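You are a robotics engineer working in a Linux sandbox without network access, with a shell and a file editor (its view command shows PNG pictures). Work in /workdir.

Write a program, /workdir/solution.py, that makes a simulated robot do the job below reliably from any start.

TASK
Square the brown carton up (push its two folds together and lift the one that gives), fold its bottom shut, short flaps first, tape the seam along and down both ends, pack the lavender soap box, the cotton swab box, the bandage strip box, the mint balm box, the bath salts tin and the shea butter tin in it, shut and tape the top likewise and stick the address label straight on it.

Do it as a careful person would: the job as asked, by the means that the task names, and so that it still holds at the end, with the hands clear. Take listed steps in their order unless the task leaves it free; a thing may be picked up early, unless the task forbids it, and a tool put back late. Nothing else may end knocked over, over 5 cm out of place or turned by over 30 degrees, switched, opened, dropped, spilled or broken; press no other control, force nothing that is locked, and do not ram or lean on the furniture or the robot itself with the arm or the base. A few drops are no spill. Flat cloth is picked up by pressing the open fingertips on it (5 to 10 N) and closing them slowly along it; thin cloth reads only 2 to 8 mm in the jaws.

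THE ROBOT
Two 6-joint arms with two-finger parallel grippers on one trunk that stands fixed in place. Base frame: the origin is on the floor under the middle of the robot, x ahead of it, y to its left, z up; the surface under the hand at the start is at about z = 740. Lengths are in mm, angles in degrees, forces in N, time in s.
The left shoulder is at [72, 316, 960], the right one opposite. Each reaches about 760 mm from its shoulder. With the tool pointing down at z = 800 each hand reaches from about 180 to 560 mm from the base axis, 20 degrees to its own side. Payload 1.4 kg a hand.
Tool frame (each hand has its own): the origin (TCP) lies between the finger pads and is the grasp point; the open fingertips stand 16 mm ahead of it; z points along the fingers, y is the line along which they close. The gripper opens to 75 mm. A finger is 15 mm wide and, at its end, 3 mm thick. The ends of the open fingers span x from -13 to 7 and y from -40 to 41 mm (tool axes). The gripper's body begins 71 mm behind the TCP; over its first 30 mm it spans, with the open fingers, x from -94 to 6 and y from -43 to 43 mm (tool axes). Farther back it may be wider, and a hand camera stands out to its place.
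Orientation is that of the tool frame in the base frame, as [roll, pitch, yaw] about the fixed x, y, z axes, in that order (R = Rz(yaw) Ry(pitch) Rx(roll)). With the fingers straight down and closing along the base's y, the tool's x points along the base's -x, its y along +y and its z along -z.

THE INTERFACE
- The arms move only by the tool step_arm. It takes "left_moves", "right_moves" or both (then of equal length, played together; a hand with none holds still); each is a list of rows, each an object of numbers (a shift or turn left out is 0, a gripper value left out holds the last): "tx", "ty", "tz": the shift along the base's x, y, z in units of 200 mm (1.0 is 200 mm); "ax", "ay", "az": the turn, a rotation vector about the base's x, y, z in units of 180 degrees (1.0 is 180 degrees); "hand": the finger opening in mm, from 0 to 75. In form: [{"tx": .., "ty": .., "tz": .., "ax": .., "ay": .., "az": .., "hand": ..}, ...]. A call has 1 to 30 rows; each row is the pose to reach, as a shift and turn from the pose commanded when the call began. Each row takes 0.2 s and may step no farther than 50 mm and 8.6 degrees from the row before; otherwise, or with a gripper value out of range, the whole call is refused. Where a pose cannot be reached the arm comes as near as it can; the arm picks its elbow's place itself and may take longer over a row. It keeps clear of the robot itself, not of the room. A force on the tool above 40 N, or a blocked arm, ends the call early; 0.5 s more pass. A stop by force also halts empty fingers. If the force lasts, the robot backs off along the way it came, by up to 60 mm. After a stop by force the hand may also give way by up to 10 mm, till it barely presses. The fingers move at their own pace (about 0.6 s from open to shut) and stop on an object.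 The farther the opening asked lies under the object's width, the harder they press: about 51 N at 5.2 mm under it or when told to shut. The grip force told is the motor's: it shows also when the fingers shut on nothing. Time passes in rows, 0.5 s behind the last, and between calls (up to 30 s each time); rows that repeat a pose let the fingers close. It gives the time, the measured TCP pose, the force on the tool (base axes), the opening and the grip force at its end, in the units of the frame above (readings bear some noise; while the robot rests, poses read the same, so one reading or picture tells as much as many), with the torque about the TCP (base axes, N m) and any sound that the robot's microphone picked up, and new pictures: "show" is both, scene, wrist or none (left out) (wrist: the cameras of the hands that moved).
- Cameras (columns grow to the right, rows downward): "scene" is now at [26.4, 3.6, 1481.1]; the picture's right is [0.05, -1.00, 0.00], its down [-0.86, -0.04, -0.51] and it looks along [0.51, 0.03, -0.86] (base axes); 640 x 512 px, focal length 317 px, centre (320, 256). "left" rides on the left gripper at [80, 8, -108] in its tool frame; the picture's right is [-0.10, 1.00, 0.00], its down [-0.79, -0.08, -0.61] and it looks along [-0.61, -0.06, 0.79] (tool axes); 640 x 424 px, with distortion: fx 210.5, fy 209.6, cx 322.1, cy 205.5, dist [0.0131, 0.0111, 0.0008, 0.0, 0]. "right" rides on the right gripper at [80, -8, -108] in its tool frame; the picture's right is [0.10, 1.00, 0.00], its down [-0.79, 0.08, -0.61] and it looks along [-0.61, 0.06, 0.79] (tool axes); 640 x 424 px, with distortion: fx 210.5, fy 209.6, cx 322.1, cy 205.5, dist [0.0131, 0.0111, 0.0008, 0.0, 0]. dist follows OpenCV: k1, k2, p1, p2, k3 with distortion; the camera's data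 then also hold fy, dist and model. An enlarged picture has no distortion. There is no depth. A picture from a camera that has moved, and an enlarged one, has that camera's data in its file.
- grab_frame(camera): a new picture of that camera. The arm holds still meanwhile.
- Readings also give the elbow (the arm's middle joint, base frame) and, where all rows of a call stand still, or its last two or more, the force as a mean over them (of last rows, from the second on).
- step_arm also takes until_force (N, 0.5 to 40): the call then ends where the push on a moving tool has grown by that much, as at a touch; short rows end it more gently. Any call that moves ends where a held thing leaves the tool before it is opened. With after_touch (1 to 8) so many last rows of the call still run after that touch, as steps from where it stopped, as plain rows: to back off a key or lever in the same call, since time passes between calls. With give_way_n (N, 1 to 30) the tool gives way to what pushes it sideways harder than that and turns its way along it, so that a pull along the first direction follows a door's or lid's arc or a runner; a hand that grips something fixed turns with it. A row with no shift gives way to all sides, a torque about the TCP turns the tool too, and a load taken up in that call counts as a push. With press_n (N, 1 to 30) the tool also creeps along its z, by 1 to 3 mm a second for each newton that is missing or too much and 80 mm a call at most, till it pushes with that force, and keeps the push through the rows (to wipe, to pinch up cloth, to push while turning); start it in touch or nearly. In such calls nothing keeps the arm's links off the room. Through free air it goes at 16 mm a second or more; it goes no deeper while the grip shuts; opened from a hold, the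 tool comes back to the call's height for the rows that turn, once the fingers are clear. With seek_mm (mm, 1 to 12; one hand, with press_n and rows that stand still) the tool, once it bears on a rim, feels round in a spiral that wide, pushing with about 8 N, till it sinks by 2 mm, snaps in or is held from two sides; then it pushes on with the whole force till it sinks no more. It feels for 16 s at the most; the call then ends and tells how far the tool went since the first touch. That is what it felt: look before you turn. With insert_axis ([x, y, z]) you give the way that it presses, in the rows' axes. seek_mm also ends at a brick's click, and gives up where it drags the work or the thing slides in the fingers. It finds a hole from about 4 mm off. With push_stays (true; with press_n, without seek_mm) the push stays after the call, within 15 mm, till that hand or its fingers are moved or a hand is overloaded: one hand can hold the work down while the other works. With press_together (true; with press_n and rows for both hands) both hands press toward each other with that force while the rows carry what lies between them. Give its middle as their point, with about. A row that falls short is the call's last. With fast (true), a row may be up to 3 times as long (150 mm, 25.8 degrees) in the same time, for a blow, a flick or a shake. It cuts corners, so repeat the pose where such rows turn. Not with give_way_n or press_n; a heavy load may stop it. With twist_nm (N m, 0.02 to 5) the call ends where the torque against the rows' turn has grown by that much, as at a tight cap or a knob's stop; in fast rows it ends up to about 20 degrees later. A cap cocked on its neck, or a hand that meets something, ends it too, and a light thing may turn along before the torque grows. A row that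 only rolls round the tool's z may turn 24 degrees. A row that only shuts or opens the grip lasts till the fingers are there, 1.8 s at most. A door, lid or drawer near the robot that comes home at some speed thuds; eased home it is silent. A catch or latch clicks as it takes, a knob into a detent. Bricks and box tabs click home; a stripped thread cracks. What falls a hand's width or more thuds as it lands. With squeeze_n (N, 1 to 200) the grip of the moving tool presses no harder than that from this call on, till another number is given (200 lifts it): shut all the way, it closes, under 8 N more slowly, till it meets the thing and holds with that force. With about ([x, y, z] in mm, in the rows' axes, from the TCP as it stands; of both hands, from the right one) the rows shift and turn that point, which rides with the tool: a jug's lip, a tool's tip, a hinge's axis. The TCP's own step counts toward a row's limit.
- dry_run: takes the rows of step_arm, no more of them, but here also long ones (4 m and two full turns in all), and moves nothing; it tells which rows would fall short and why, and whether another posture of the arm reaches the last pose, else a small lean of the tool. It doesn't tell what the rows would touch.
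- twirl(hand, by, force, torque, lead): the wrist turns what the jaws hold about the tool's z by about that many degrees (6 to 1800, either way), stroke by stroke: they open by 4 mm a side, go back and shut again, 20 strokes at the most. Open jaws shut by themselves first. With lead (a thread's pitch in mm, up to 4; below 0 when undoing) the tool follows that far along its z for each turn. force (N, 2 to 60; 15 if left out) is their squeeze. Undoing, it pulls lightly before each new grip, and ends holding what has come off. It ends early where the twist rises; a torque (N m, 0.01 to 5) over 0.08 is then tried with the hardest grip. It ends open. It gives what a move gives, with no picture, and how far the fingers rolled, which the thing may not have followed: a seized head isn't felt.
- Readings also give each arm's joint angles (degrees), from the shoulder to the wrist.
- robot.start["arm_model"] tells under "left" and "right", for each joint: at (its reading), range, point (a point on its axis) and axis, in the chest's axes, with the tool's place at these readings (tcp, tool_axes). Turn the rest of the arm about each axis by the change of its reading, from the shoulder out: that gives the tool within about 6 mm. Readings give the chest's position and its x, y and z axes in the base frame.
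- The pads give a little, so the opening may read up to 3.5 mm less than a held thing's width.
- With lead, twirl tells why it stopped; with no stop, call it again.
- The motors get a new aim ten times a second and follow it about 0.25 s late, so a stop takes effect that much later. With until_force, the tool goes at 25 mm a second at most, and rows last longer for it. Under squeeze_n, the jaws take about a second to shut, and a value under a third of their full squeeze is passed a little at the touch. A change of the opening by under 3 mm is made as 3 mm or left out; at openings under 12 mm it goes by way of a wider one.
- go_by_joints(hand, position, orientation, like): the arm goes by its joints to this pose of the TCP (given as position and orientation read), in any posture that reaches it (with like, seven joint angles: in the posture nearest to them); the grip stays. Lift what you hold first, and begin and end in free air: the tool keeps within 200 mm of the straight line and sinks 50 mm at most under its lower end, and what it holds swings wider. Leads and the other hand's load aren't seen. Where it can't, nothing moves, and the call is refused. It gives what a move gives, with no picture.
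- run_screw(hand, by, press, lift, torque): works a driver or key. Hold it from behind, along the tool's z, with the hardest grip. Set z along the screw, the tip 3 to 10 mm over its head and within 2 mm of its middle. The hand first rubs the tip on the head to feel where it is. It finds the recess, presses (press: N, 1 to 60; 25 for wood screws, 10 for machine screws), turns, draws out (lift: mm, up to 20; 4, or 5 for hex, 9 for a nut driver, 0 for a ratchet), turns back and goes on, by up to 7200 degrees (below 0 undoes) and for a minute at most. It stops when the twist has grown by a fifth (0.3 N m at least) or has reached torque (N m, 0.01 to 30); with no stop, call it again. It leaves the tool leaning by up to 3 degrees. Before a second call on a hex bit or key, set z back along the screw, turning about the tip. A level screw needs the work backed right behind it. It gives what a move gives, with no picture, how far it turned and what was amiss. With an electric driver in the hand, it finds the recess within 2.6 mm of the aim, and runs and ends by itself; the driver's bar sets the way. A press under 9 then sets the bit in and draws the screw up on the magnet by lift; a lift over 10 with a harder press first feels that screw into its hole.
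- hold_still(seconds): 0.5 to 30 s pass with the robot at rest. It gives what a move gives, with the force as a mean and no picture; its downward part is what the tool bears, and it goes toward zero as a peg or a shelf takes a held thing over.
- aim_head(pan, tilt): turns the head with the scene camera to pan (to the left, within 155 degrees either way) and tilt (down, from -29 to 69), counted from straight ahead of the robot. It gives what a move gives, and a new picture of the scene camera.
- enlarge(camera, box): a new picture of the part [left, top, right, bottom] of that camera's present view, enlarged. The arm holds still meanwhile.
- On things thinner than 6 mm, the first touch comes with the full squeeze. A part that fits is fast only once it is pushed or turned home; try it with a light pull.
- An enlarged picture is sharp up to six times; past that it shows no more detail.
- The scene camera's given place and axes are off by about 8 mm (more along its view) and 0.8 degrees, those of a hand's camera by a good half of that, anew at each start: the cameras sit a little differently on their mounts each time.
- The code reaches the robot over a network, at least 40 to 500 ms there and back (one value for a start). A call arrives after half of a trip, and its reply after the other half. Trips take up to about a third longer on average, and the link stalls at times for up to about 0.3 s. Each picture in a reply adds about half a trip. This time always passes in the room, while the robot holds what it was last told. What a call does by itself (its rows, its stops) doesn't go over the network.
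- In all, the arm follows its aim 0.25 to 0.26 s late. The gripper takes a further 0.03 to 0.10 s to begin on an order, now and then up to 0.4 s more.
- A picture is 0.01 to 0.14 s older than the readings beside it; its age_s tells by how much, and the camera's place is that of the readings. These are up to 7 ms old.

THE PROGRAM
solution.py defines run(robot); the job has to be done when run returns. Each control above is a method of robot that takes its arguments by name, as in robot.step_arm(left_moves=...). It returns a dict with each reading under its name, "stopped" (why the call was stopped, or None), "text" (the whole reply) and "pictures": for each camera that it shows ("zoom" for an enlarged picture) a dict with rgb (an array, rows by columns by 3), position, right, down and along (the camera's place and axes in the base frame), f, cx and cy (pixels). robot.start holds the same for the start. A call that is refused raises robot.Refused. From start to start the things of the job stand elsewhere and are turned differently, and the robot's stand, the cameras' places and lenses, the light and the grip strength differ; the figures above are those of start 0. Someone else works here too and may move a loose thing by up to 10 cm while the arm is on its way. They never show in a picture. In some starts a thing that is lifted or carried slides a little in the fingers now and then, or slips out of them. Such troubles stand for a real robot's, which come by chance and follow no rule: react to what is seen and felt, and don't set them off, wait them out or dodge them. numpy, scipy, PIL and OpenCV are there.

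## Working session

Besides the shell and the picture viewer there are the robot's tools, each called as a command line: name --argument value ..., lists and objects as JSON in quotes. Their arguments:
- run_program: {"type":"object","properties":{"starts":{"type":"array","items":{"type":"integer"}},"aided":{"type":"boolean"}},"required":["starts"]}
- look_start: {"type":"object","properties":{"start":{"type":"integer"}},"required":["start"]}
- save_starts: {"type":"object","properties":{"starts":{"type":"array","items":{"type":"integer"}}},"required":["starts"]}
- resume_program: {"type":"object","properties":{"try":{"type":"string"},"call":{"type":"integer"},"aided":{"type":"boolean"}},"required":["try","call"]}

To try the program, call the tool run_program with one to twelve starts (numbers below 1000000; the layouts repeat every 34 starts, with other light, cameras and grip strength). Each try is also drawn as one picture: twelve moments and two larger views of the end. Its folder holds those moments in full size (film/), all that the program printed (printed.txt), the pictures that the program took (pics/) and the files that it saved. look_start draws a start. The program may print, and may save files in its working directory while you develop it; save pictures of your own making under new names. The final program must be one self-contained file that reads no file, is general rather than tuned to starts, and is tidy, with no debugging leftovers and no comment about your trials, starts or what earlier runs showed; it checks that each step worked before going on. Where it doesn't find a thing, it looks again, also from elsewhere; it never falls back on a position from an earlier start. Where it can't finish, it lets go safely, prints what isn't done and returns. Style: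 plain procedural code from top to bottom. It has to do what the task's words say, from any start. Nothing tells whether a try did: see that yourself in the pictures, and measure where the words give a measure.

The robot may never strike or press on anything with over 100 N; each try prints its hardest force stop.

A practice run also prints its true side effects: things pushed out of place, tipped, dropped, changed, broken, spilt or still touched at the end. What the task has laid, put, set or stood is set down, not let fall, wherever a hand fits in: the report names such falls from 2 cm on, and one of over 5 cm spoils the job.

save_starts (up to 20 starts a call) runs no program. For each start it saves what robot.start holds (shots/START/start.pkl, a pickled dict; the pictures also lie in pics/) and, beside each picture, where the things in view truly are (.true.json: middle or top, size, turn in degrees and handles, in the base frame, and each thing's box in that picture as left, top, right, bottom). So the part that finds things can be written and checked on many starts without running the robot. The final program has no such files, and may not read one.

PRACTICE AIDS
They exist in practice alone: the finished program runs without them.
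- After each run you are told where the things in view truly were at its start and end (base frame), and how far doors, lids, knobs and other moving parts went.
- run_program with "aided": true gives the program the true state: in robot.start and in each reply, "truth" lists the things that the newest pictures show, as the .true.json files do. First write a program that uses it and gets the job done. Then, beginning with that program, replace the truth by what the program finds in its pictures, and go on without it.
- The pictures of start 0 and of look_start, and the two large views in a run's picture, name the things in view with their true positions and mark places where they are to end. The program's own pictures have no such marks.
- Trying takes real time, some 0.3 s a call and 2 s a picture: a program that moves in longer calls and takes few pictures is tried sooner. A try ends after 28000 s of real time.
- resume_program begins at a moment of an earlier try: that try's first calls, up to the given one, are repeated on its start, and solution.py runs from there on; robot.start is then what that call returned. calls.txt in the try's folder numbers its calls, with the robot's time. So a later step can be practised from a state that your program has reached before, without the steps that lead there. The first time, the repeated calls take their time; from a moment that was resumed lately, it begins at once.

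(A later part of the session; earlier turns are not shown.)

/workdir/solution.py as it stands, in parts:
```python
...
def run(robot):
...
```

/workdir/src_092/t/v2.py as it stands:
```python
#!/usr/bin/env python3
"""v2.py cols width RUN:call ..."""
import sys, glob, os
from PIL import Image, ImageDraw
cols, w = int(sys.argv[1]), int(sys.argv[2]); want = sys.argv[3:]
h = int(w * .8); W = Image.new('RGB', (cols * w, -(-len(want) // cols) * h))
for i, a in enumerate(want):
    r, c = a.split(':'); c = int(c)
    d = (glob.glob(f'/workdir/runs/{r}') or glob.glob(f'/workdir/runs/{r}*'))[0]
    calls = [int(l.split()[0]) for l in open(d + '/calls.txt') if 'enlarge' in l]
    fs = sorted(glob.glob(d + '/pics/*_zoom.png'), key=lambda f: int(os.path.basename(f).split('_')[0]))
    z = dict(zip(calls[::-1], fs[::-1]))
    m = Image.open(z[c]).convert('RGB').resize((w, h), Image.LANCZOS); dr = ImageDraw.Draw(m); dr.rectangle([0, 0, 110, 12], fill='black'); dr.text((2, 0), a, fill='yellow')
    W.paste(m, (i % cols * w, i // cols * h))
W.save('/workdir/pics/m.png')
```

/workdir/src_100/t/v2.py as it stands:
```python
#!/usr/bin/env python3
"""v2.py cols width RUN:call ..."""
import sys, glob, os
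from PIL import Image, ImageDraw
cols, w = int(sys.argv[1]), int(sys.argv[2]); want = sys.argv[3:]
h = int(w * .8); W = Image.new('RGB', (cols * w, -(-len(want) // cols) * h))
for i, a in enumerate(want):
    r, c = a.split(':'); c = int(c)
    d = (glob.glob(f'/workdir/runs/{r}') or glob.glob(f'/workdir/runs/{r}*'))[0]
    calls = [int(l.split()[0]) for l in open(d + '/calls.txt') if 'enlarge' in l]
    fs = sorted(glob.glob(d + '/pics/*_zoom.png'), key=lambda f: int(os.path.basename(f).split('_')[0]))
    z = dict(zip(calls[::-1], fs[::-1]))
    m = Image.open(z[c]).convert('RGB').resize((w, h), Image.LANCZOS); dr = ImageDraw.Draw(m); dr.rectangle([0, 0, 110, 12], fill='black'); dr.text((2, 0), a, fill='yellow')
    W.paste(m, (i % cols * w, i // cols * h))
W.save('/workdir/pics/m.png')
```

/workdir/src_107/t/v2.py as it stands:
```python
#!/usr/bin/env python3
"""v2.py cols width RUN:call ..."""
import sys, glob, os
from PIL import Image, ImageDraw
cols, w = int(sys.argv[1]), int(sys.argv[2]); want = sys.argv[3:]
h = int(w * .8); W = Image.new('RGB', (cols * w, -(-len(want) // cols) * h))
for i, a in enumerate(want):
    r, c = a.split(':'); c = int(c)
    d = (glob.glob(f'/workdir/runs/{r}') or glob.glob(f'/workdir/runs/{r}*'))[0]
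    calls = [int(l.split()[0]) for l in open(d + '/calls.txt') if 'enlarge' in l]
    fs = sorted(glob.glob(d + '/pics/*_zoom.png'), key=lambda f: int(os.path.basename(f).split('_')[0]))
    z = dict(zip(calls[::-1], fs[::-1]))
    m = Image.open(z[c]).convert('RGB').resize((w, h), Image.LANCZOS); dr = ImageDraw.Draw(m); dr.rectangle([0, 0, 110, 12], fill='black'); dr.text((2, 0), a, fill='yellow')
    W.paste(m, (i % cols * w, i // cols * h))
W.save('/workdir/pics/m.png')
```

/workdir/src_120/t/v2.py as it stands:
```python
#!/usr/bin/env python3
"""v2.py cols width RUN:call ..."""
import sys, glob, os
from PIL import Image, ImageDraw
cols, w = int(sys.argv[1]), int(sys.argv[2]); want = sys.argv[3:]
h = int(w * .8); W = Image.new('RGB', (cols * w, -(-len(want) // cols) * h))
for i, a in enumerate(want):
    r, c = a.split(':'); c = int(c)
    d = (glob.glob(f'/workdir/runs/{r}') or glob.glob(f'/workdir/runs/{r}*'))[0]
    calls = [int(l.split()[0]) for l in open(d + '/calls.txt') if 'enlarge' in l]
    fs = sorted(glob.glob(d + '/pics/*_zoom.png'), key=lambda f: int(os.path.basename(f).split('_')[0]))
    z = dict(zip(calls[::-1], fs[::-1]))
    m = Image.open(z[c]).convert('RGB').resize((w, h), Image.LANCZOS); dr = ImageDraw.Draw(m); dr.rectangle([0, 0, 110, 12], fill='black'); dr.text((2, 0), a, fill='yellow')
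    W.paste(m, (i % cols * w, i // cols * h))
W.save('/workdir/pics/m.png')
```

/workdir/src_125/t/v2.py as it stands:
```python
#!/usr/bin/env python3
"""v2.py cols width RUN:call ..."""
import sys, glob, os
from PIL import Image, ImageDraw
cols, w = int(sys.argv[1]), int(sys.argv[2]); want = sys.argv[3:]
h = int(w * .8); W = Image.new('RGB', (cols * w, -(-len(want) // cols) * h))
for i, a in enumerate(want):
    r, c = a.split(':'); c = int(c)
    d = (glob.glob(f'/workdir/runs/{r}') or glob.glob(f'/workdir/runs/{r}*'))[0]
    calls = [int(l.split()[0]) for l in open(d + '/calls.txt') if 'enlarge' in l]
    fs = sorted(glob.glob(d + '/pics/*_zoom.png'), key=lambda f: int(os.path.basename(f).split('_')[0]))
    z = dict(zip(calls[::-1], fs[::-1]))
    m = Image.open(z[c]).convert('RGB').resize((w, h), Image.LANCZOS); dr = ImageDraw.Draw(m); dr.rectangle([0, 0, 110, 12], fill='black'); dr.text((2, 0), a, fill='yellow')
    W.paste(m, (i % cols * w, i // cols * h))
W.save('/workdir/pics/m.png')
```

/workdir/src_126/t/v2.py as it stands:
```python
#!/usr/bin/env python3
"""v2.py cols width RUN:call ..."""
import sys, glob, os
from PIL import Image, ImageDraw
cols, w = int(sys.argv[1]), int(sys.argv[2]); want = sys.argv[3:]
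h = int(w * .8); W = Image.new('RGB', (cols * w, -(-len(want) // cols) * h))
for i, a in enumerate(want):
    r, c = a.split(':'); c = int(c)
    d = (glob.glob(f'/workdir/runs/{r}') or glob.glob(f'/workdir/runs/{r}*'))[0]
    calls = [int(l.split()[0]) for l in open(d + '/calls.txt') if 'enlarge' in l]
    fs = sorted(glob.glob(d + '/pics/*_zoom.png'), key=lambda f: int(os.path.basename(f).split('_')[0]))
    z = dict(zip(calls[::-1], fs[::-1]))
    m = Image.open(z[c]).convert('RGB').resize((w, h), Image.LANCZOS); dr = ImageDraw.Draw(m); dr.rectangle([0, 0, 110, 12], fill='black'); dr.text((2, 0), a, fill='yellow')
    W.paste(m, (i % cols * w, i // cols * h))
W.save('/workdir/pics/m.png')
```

View /workdir/pics/v_pack.png

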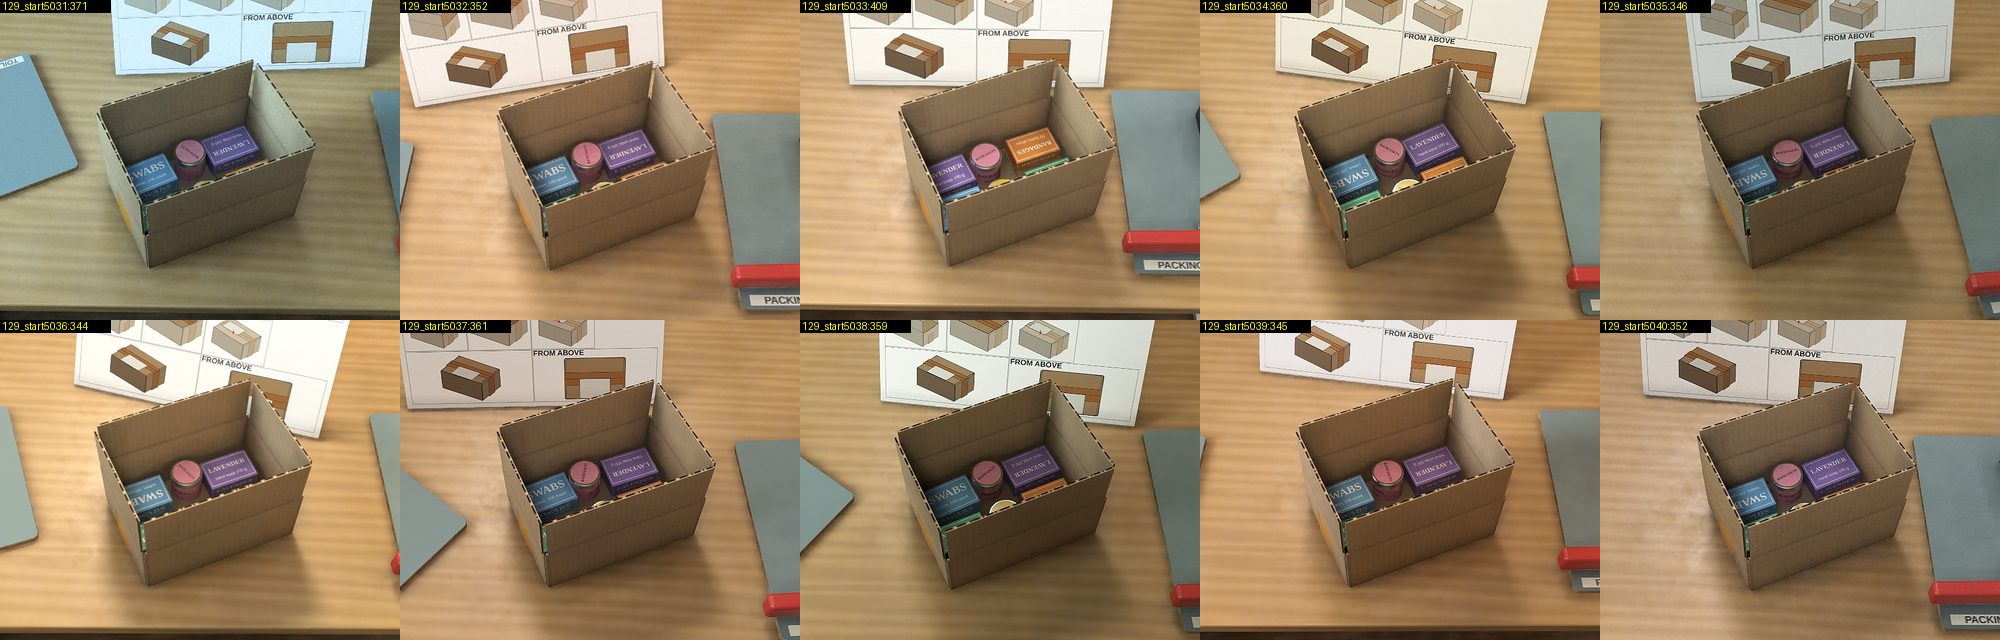

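View /workdir/pics/v_bottom.png

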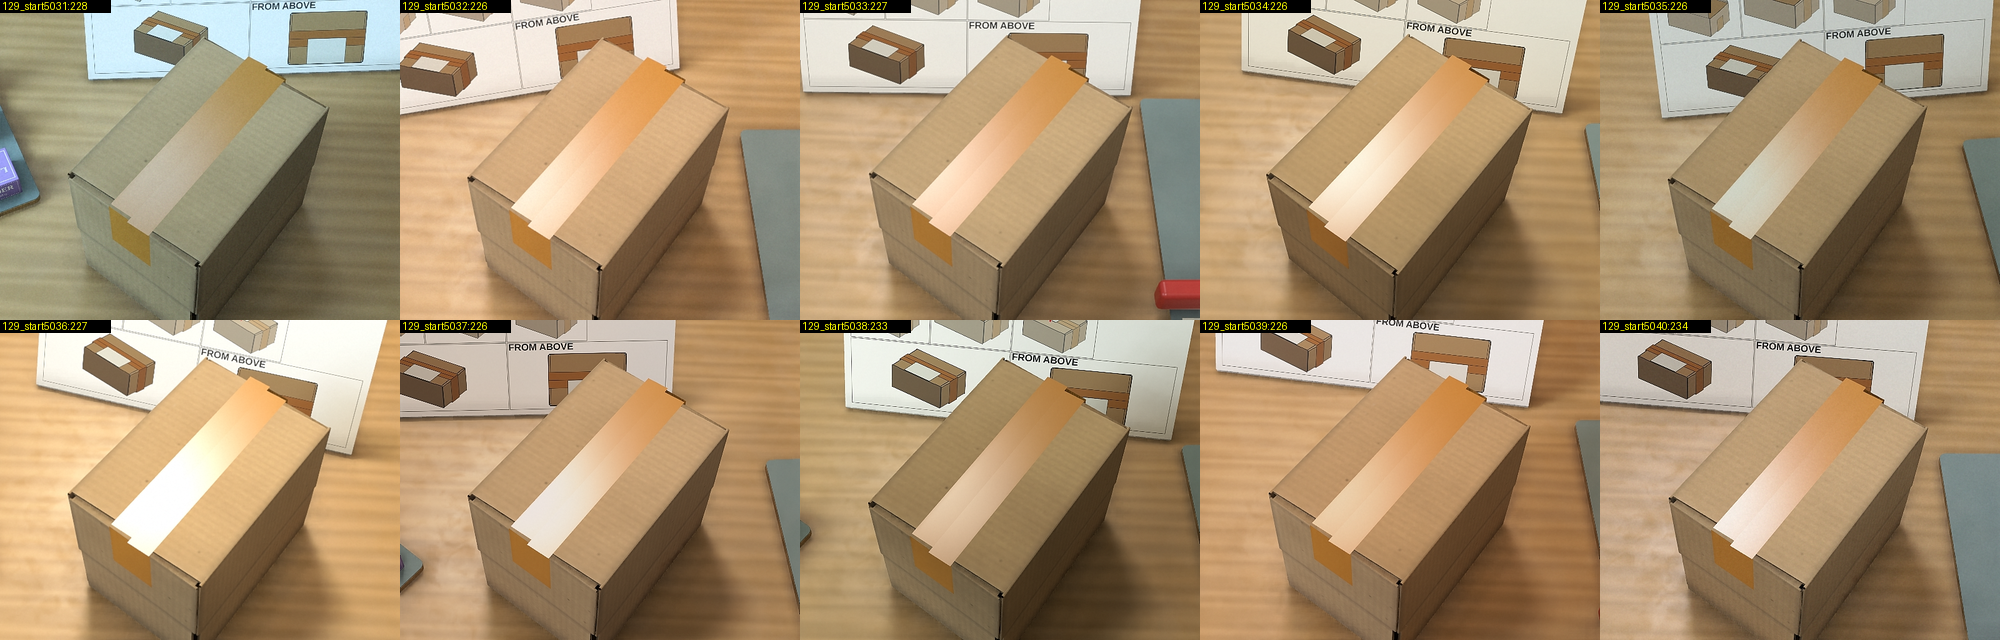

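View /workdir/pics/v_top.png

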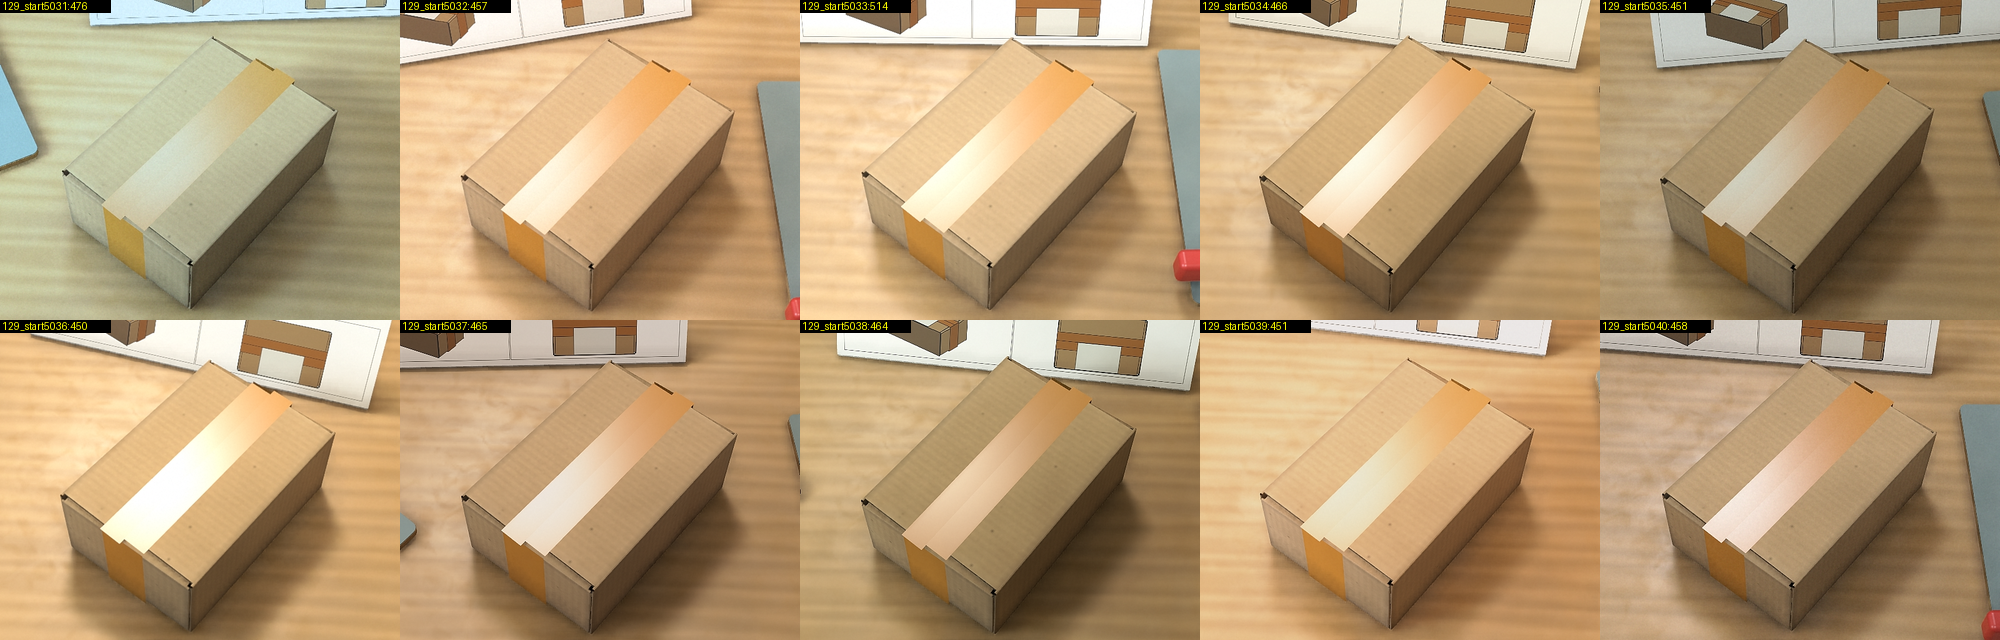

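View /workdir/pics/v_end.png

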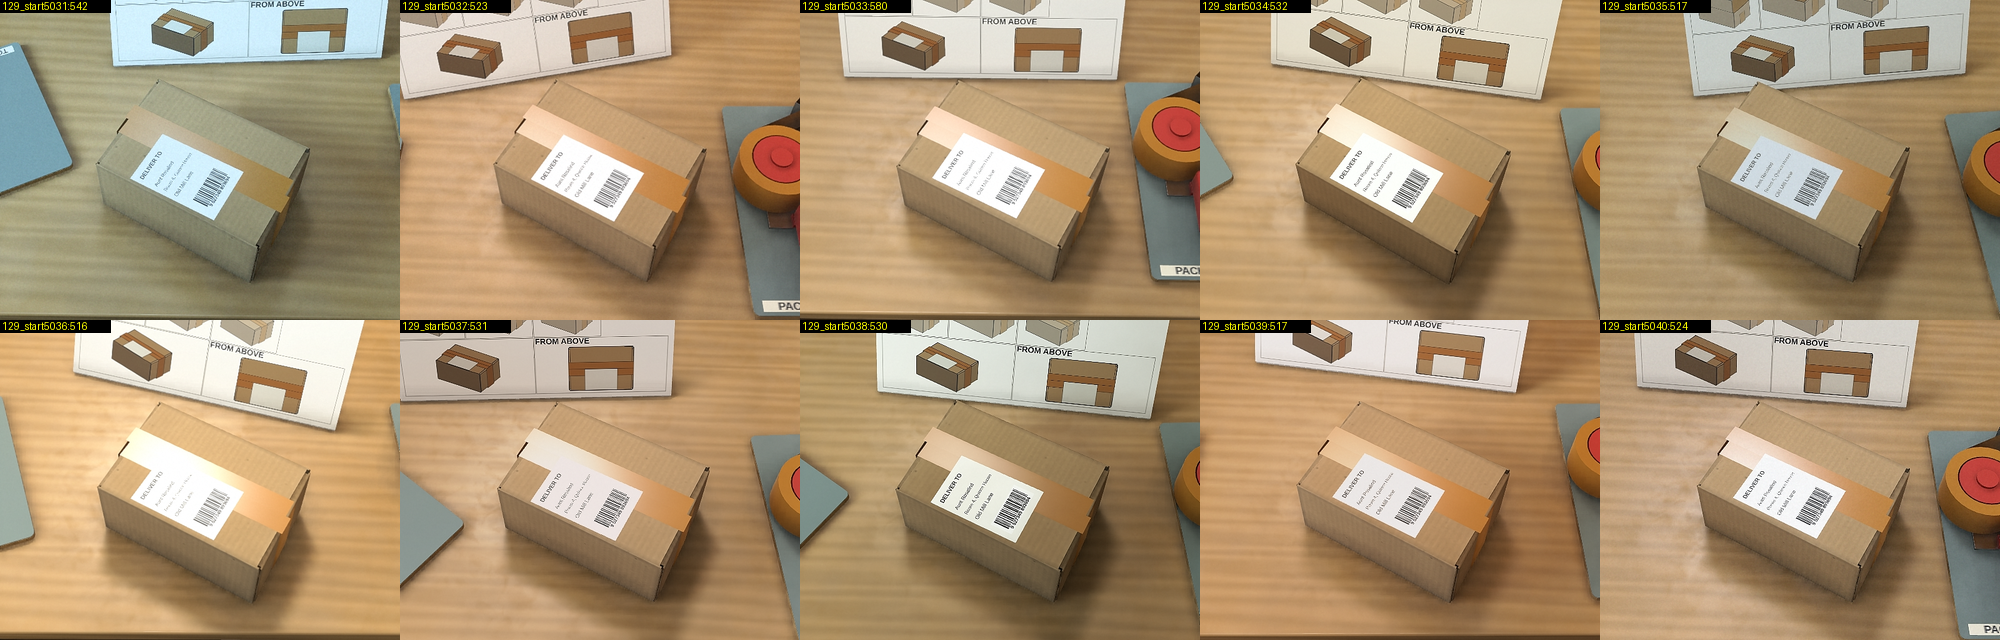

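```bash
cd /workdir; python3 - <<'EOF'
import subprocess
args=[]
for n in ('129_start5036','129_start5040','127_start5024'):
    lines=[l.split() for l in open(f'/workdir/runs/{n}/calls.txt')]
    z=[int(l[0]) for l in lines if 'enlarge' in l]; g=[int(l[0]) for l in lines if 'grab_frame' in l]
    ft=min(a for a in g if a>350); zz=[c for c in z if c<ft]
    args+= [f'{n}:{zz[-7]}']
    print(n, zz[-9:])
args+=[f'127_start5024:{zz[-6]}', f'127_start5024:{[c for c in z if c>g[-1]][1]}', f'127_start5024:{z[-2]}']
subprocess.run(['python3','/workdir/src/t/v2.py','3','620',*args])
EOF
grep -nE "open\(|pickle|truth|import |dbg|DBG|say\(|noted\(|sleep" solution.py; grep -niE "#.*(trial|start [0-9]|run [0-9]|earlier run|layout)" solution.py; python3 -m pyflakes solution.py; sed -n 1,22p solution.py; grep -n "print(" solution.py
```

```text
129_start5036 [324, 326, 336, 344, 354, 380, 386, 387, 389]
129_start5040 [331, 333, 344, 352, 362, 388, 394, 395, 397]
127_start5024 [373, 375, 385, 393, 403, 429, 435, 436, 438]
2:from itertools import permutations, product
4:import cv2
5:import numpy as np
6:from scipy.optimize import least_squares
7:from scipy.spatial.transform import Rotation
"""Squares up a flat carton, shuts and tapes its bottom, packs six toiletries, shuts and tapes its top and labels it."""
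from itertools import permutations, product

import cv2
import numpy as np
from scipy.optimize import least_squares
from scipy.spatial.transform import Rotation

TABLE = 740.0
X, Y, Z = np.eye(3)
SIDE = {'left': 1.0, 'right': -1.0}
state = {}


class Trouble(Exception):
    """A step that has not worked and cannot be put right."""


class Mishap(Trouble):
    """Something has slipped, moved or got in the way, and the step may be tried again."""


1598:            print(f'While letting go: {mishap}.')
1609:        print(f'Mishap: {mishap}.')
1707:            print(f'Stopped at {name}: {trouble}. Not done: {", ".join(name for name, _ in JOB[number:])}.')
python3.13: No module named pyflakes
```

View /workdir/pics/m.png

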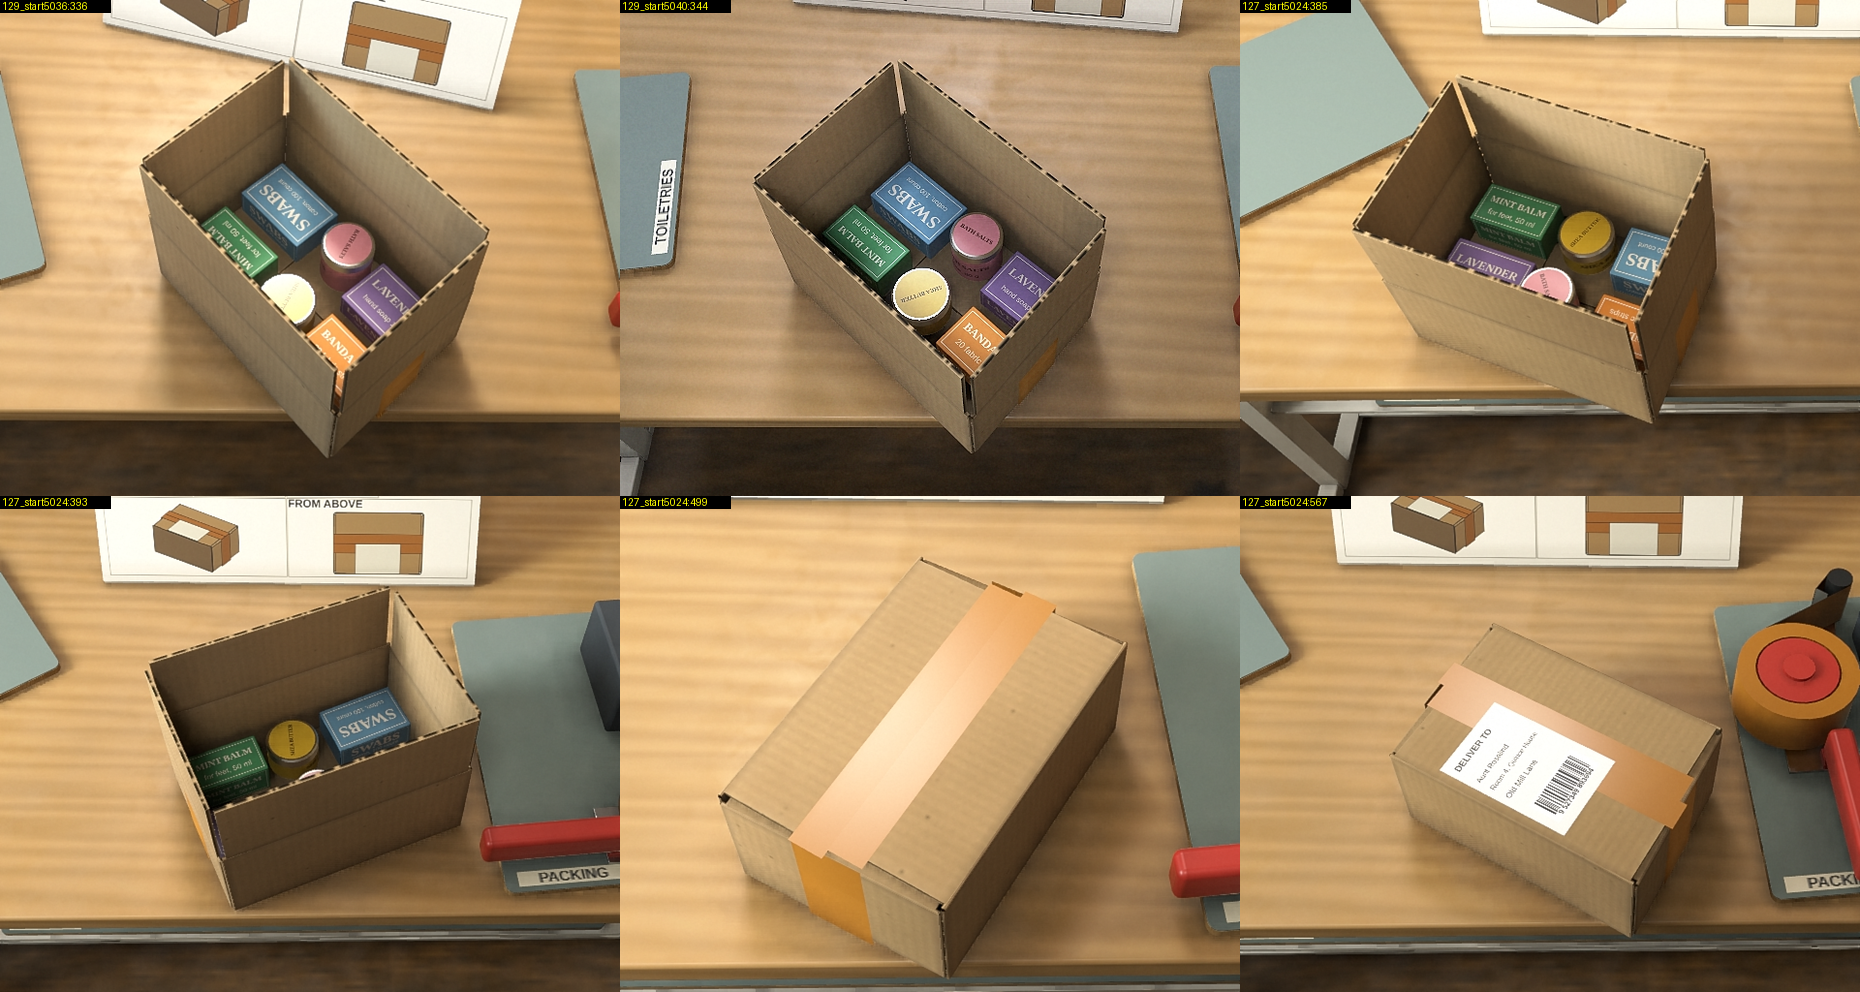

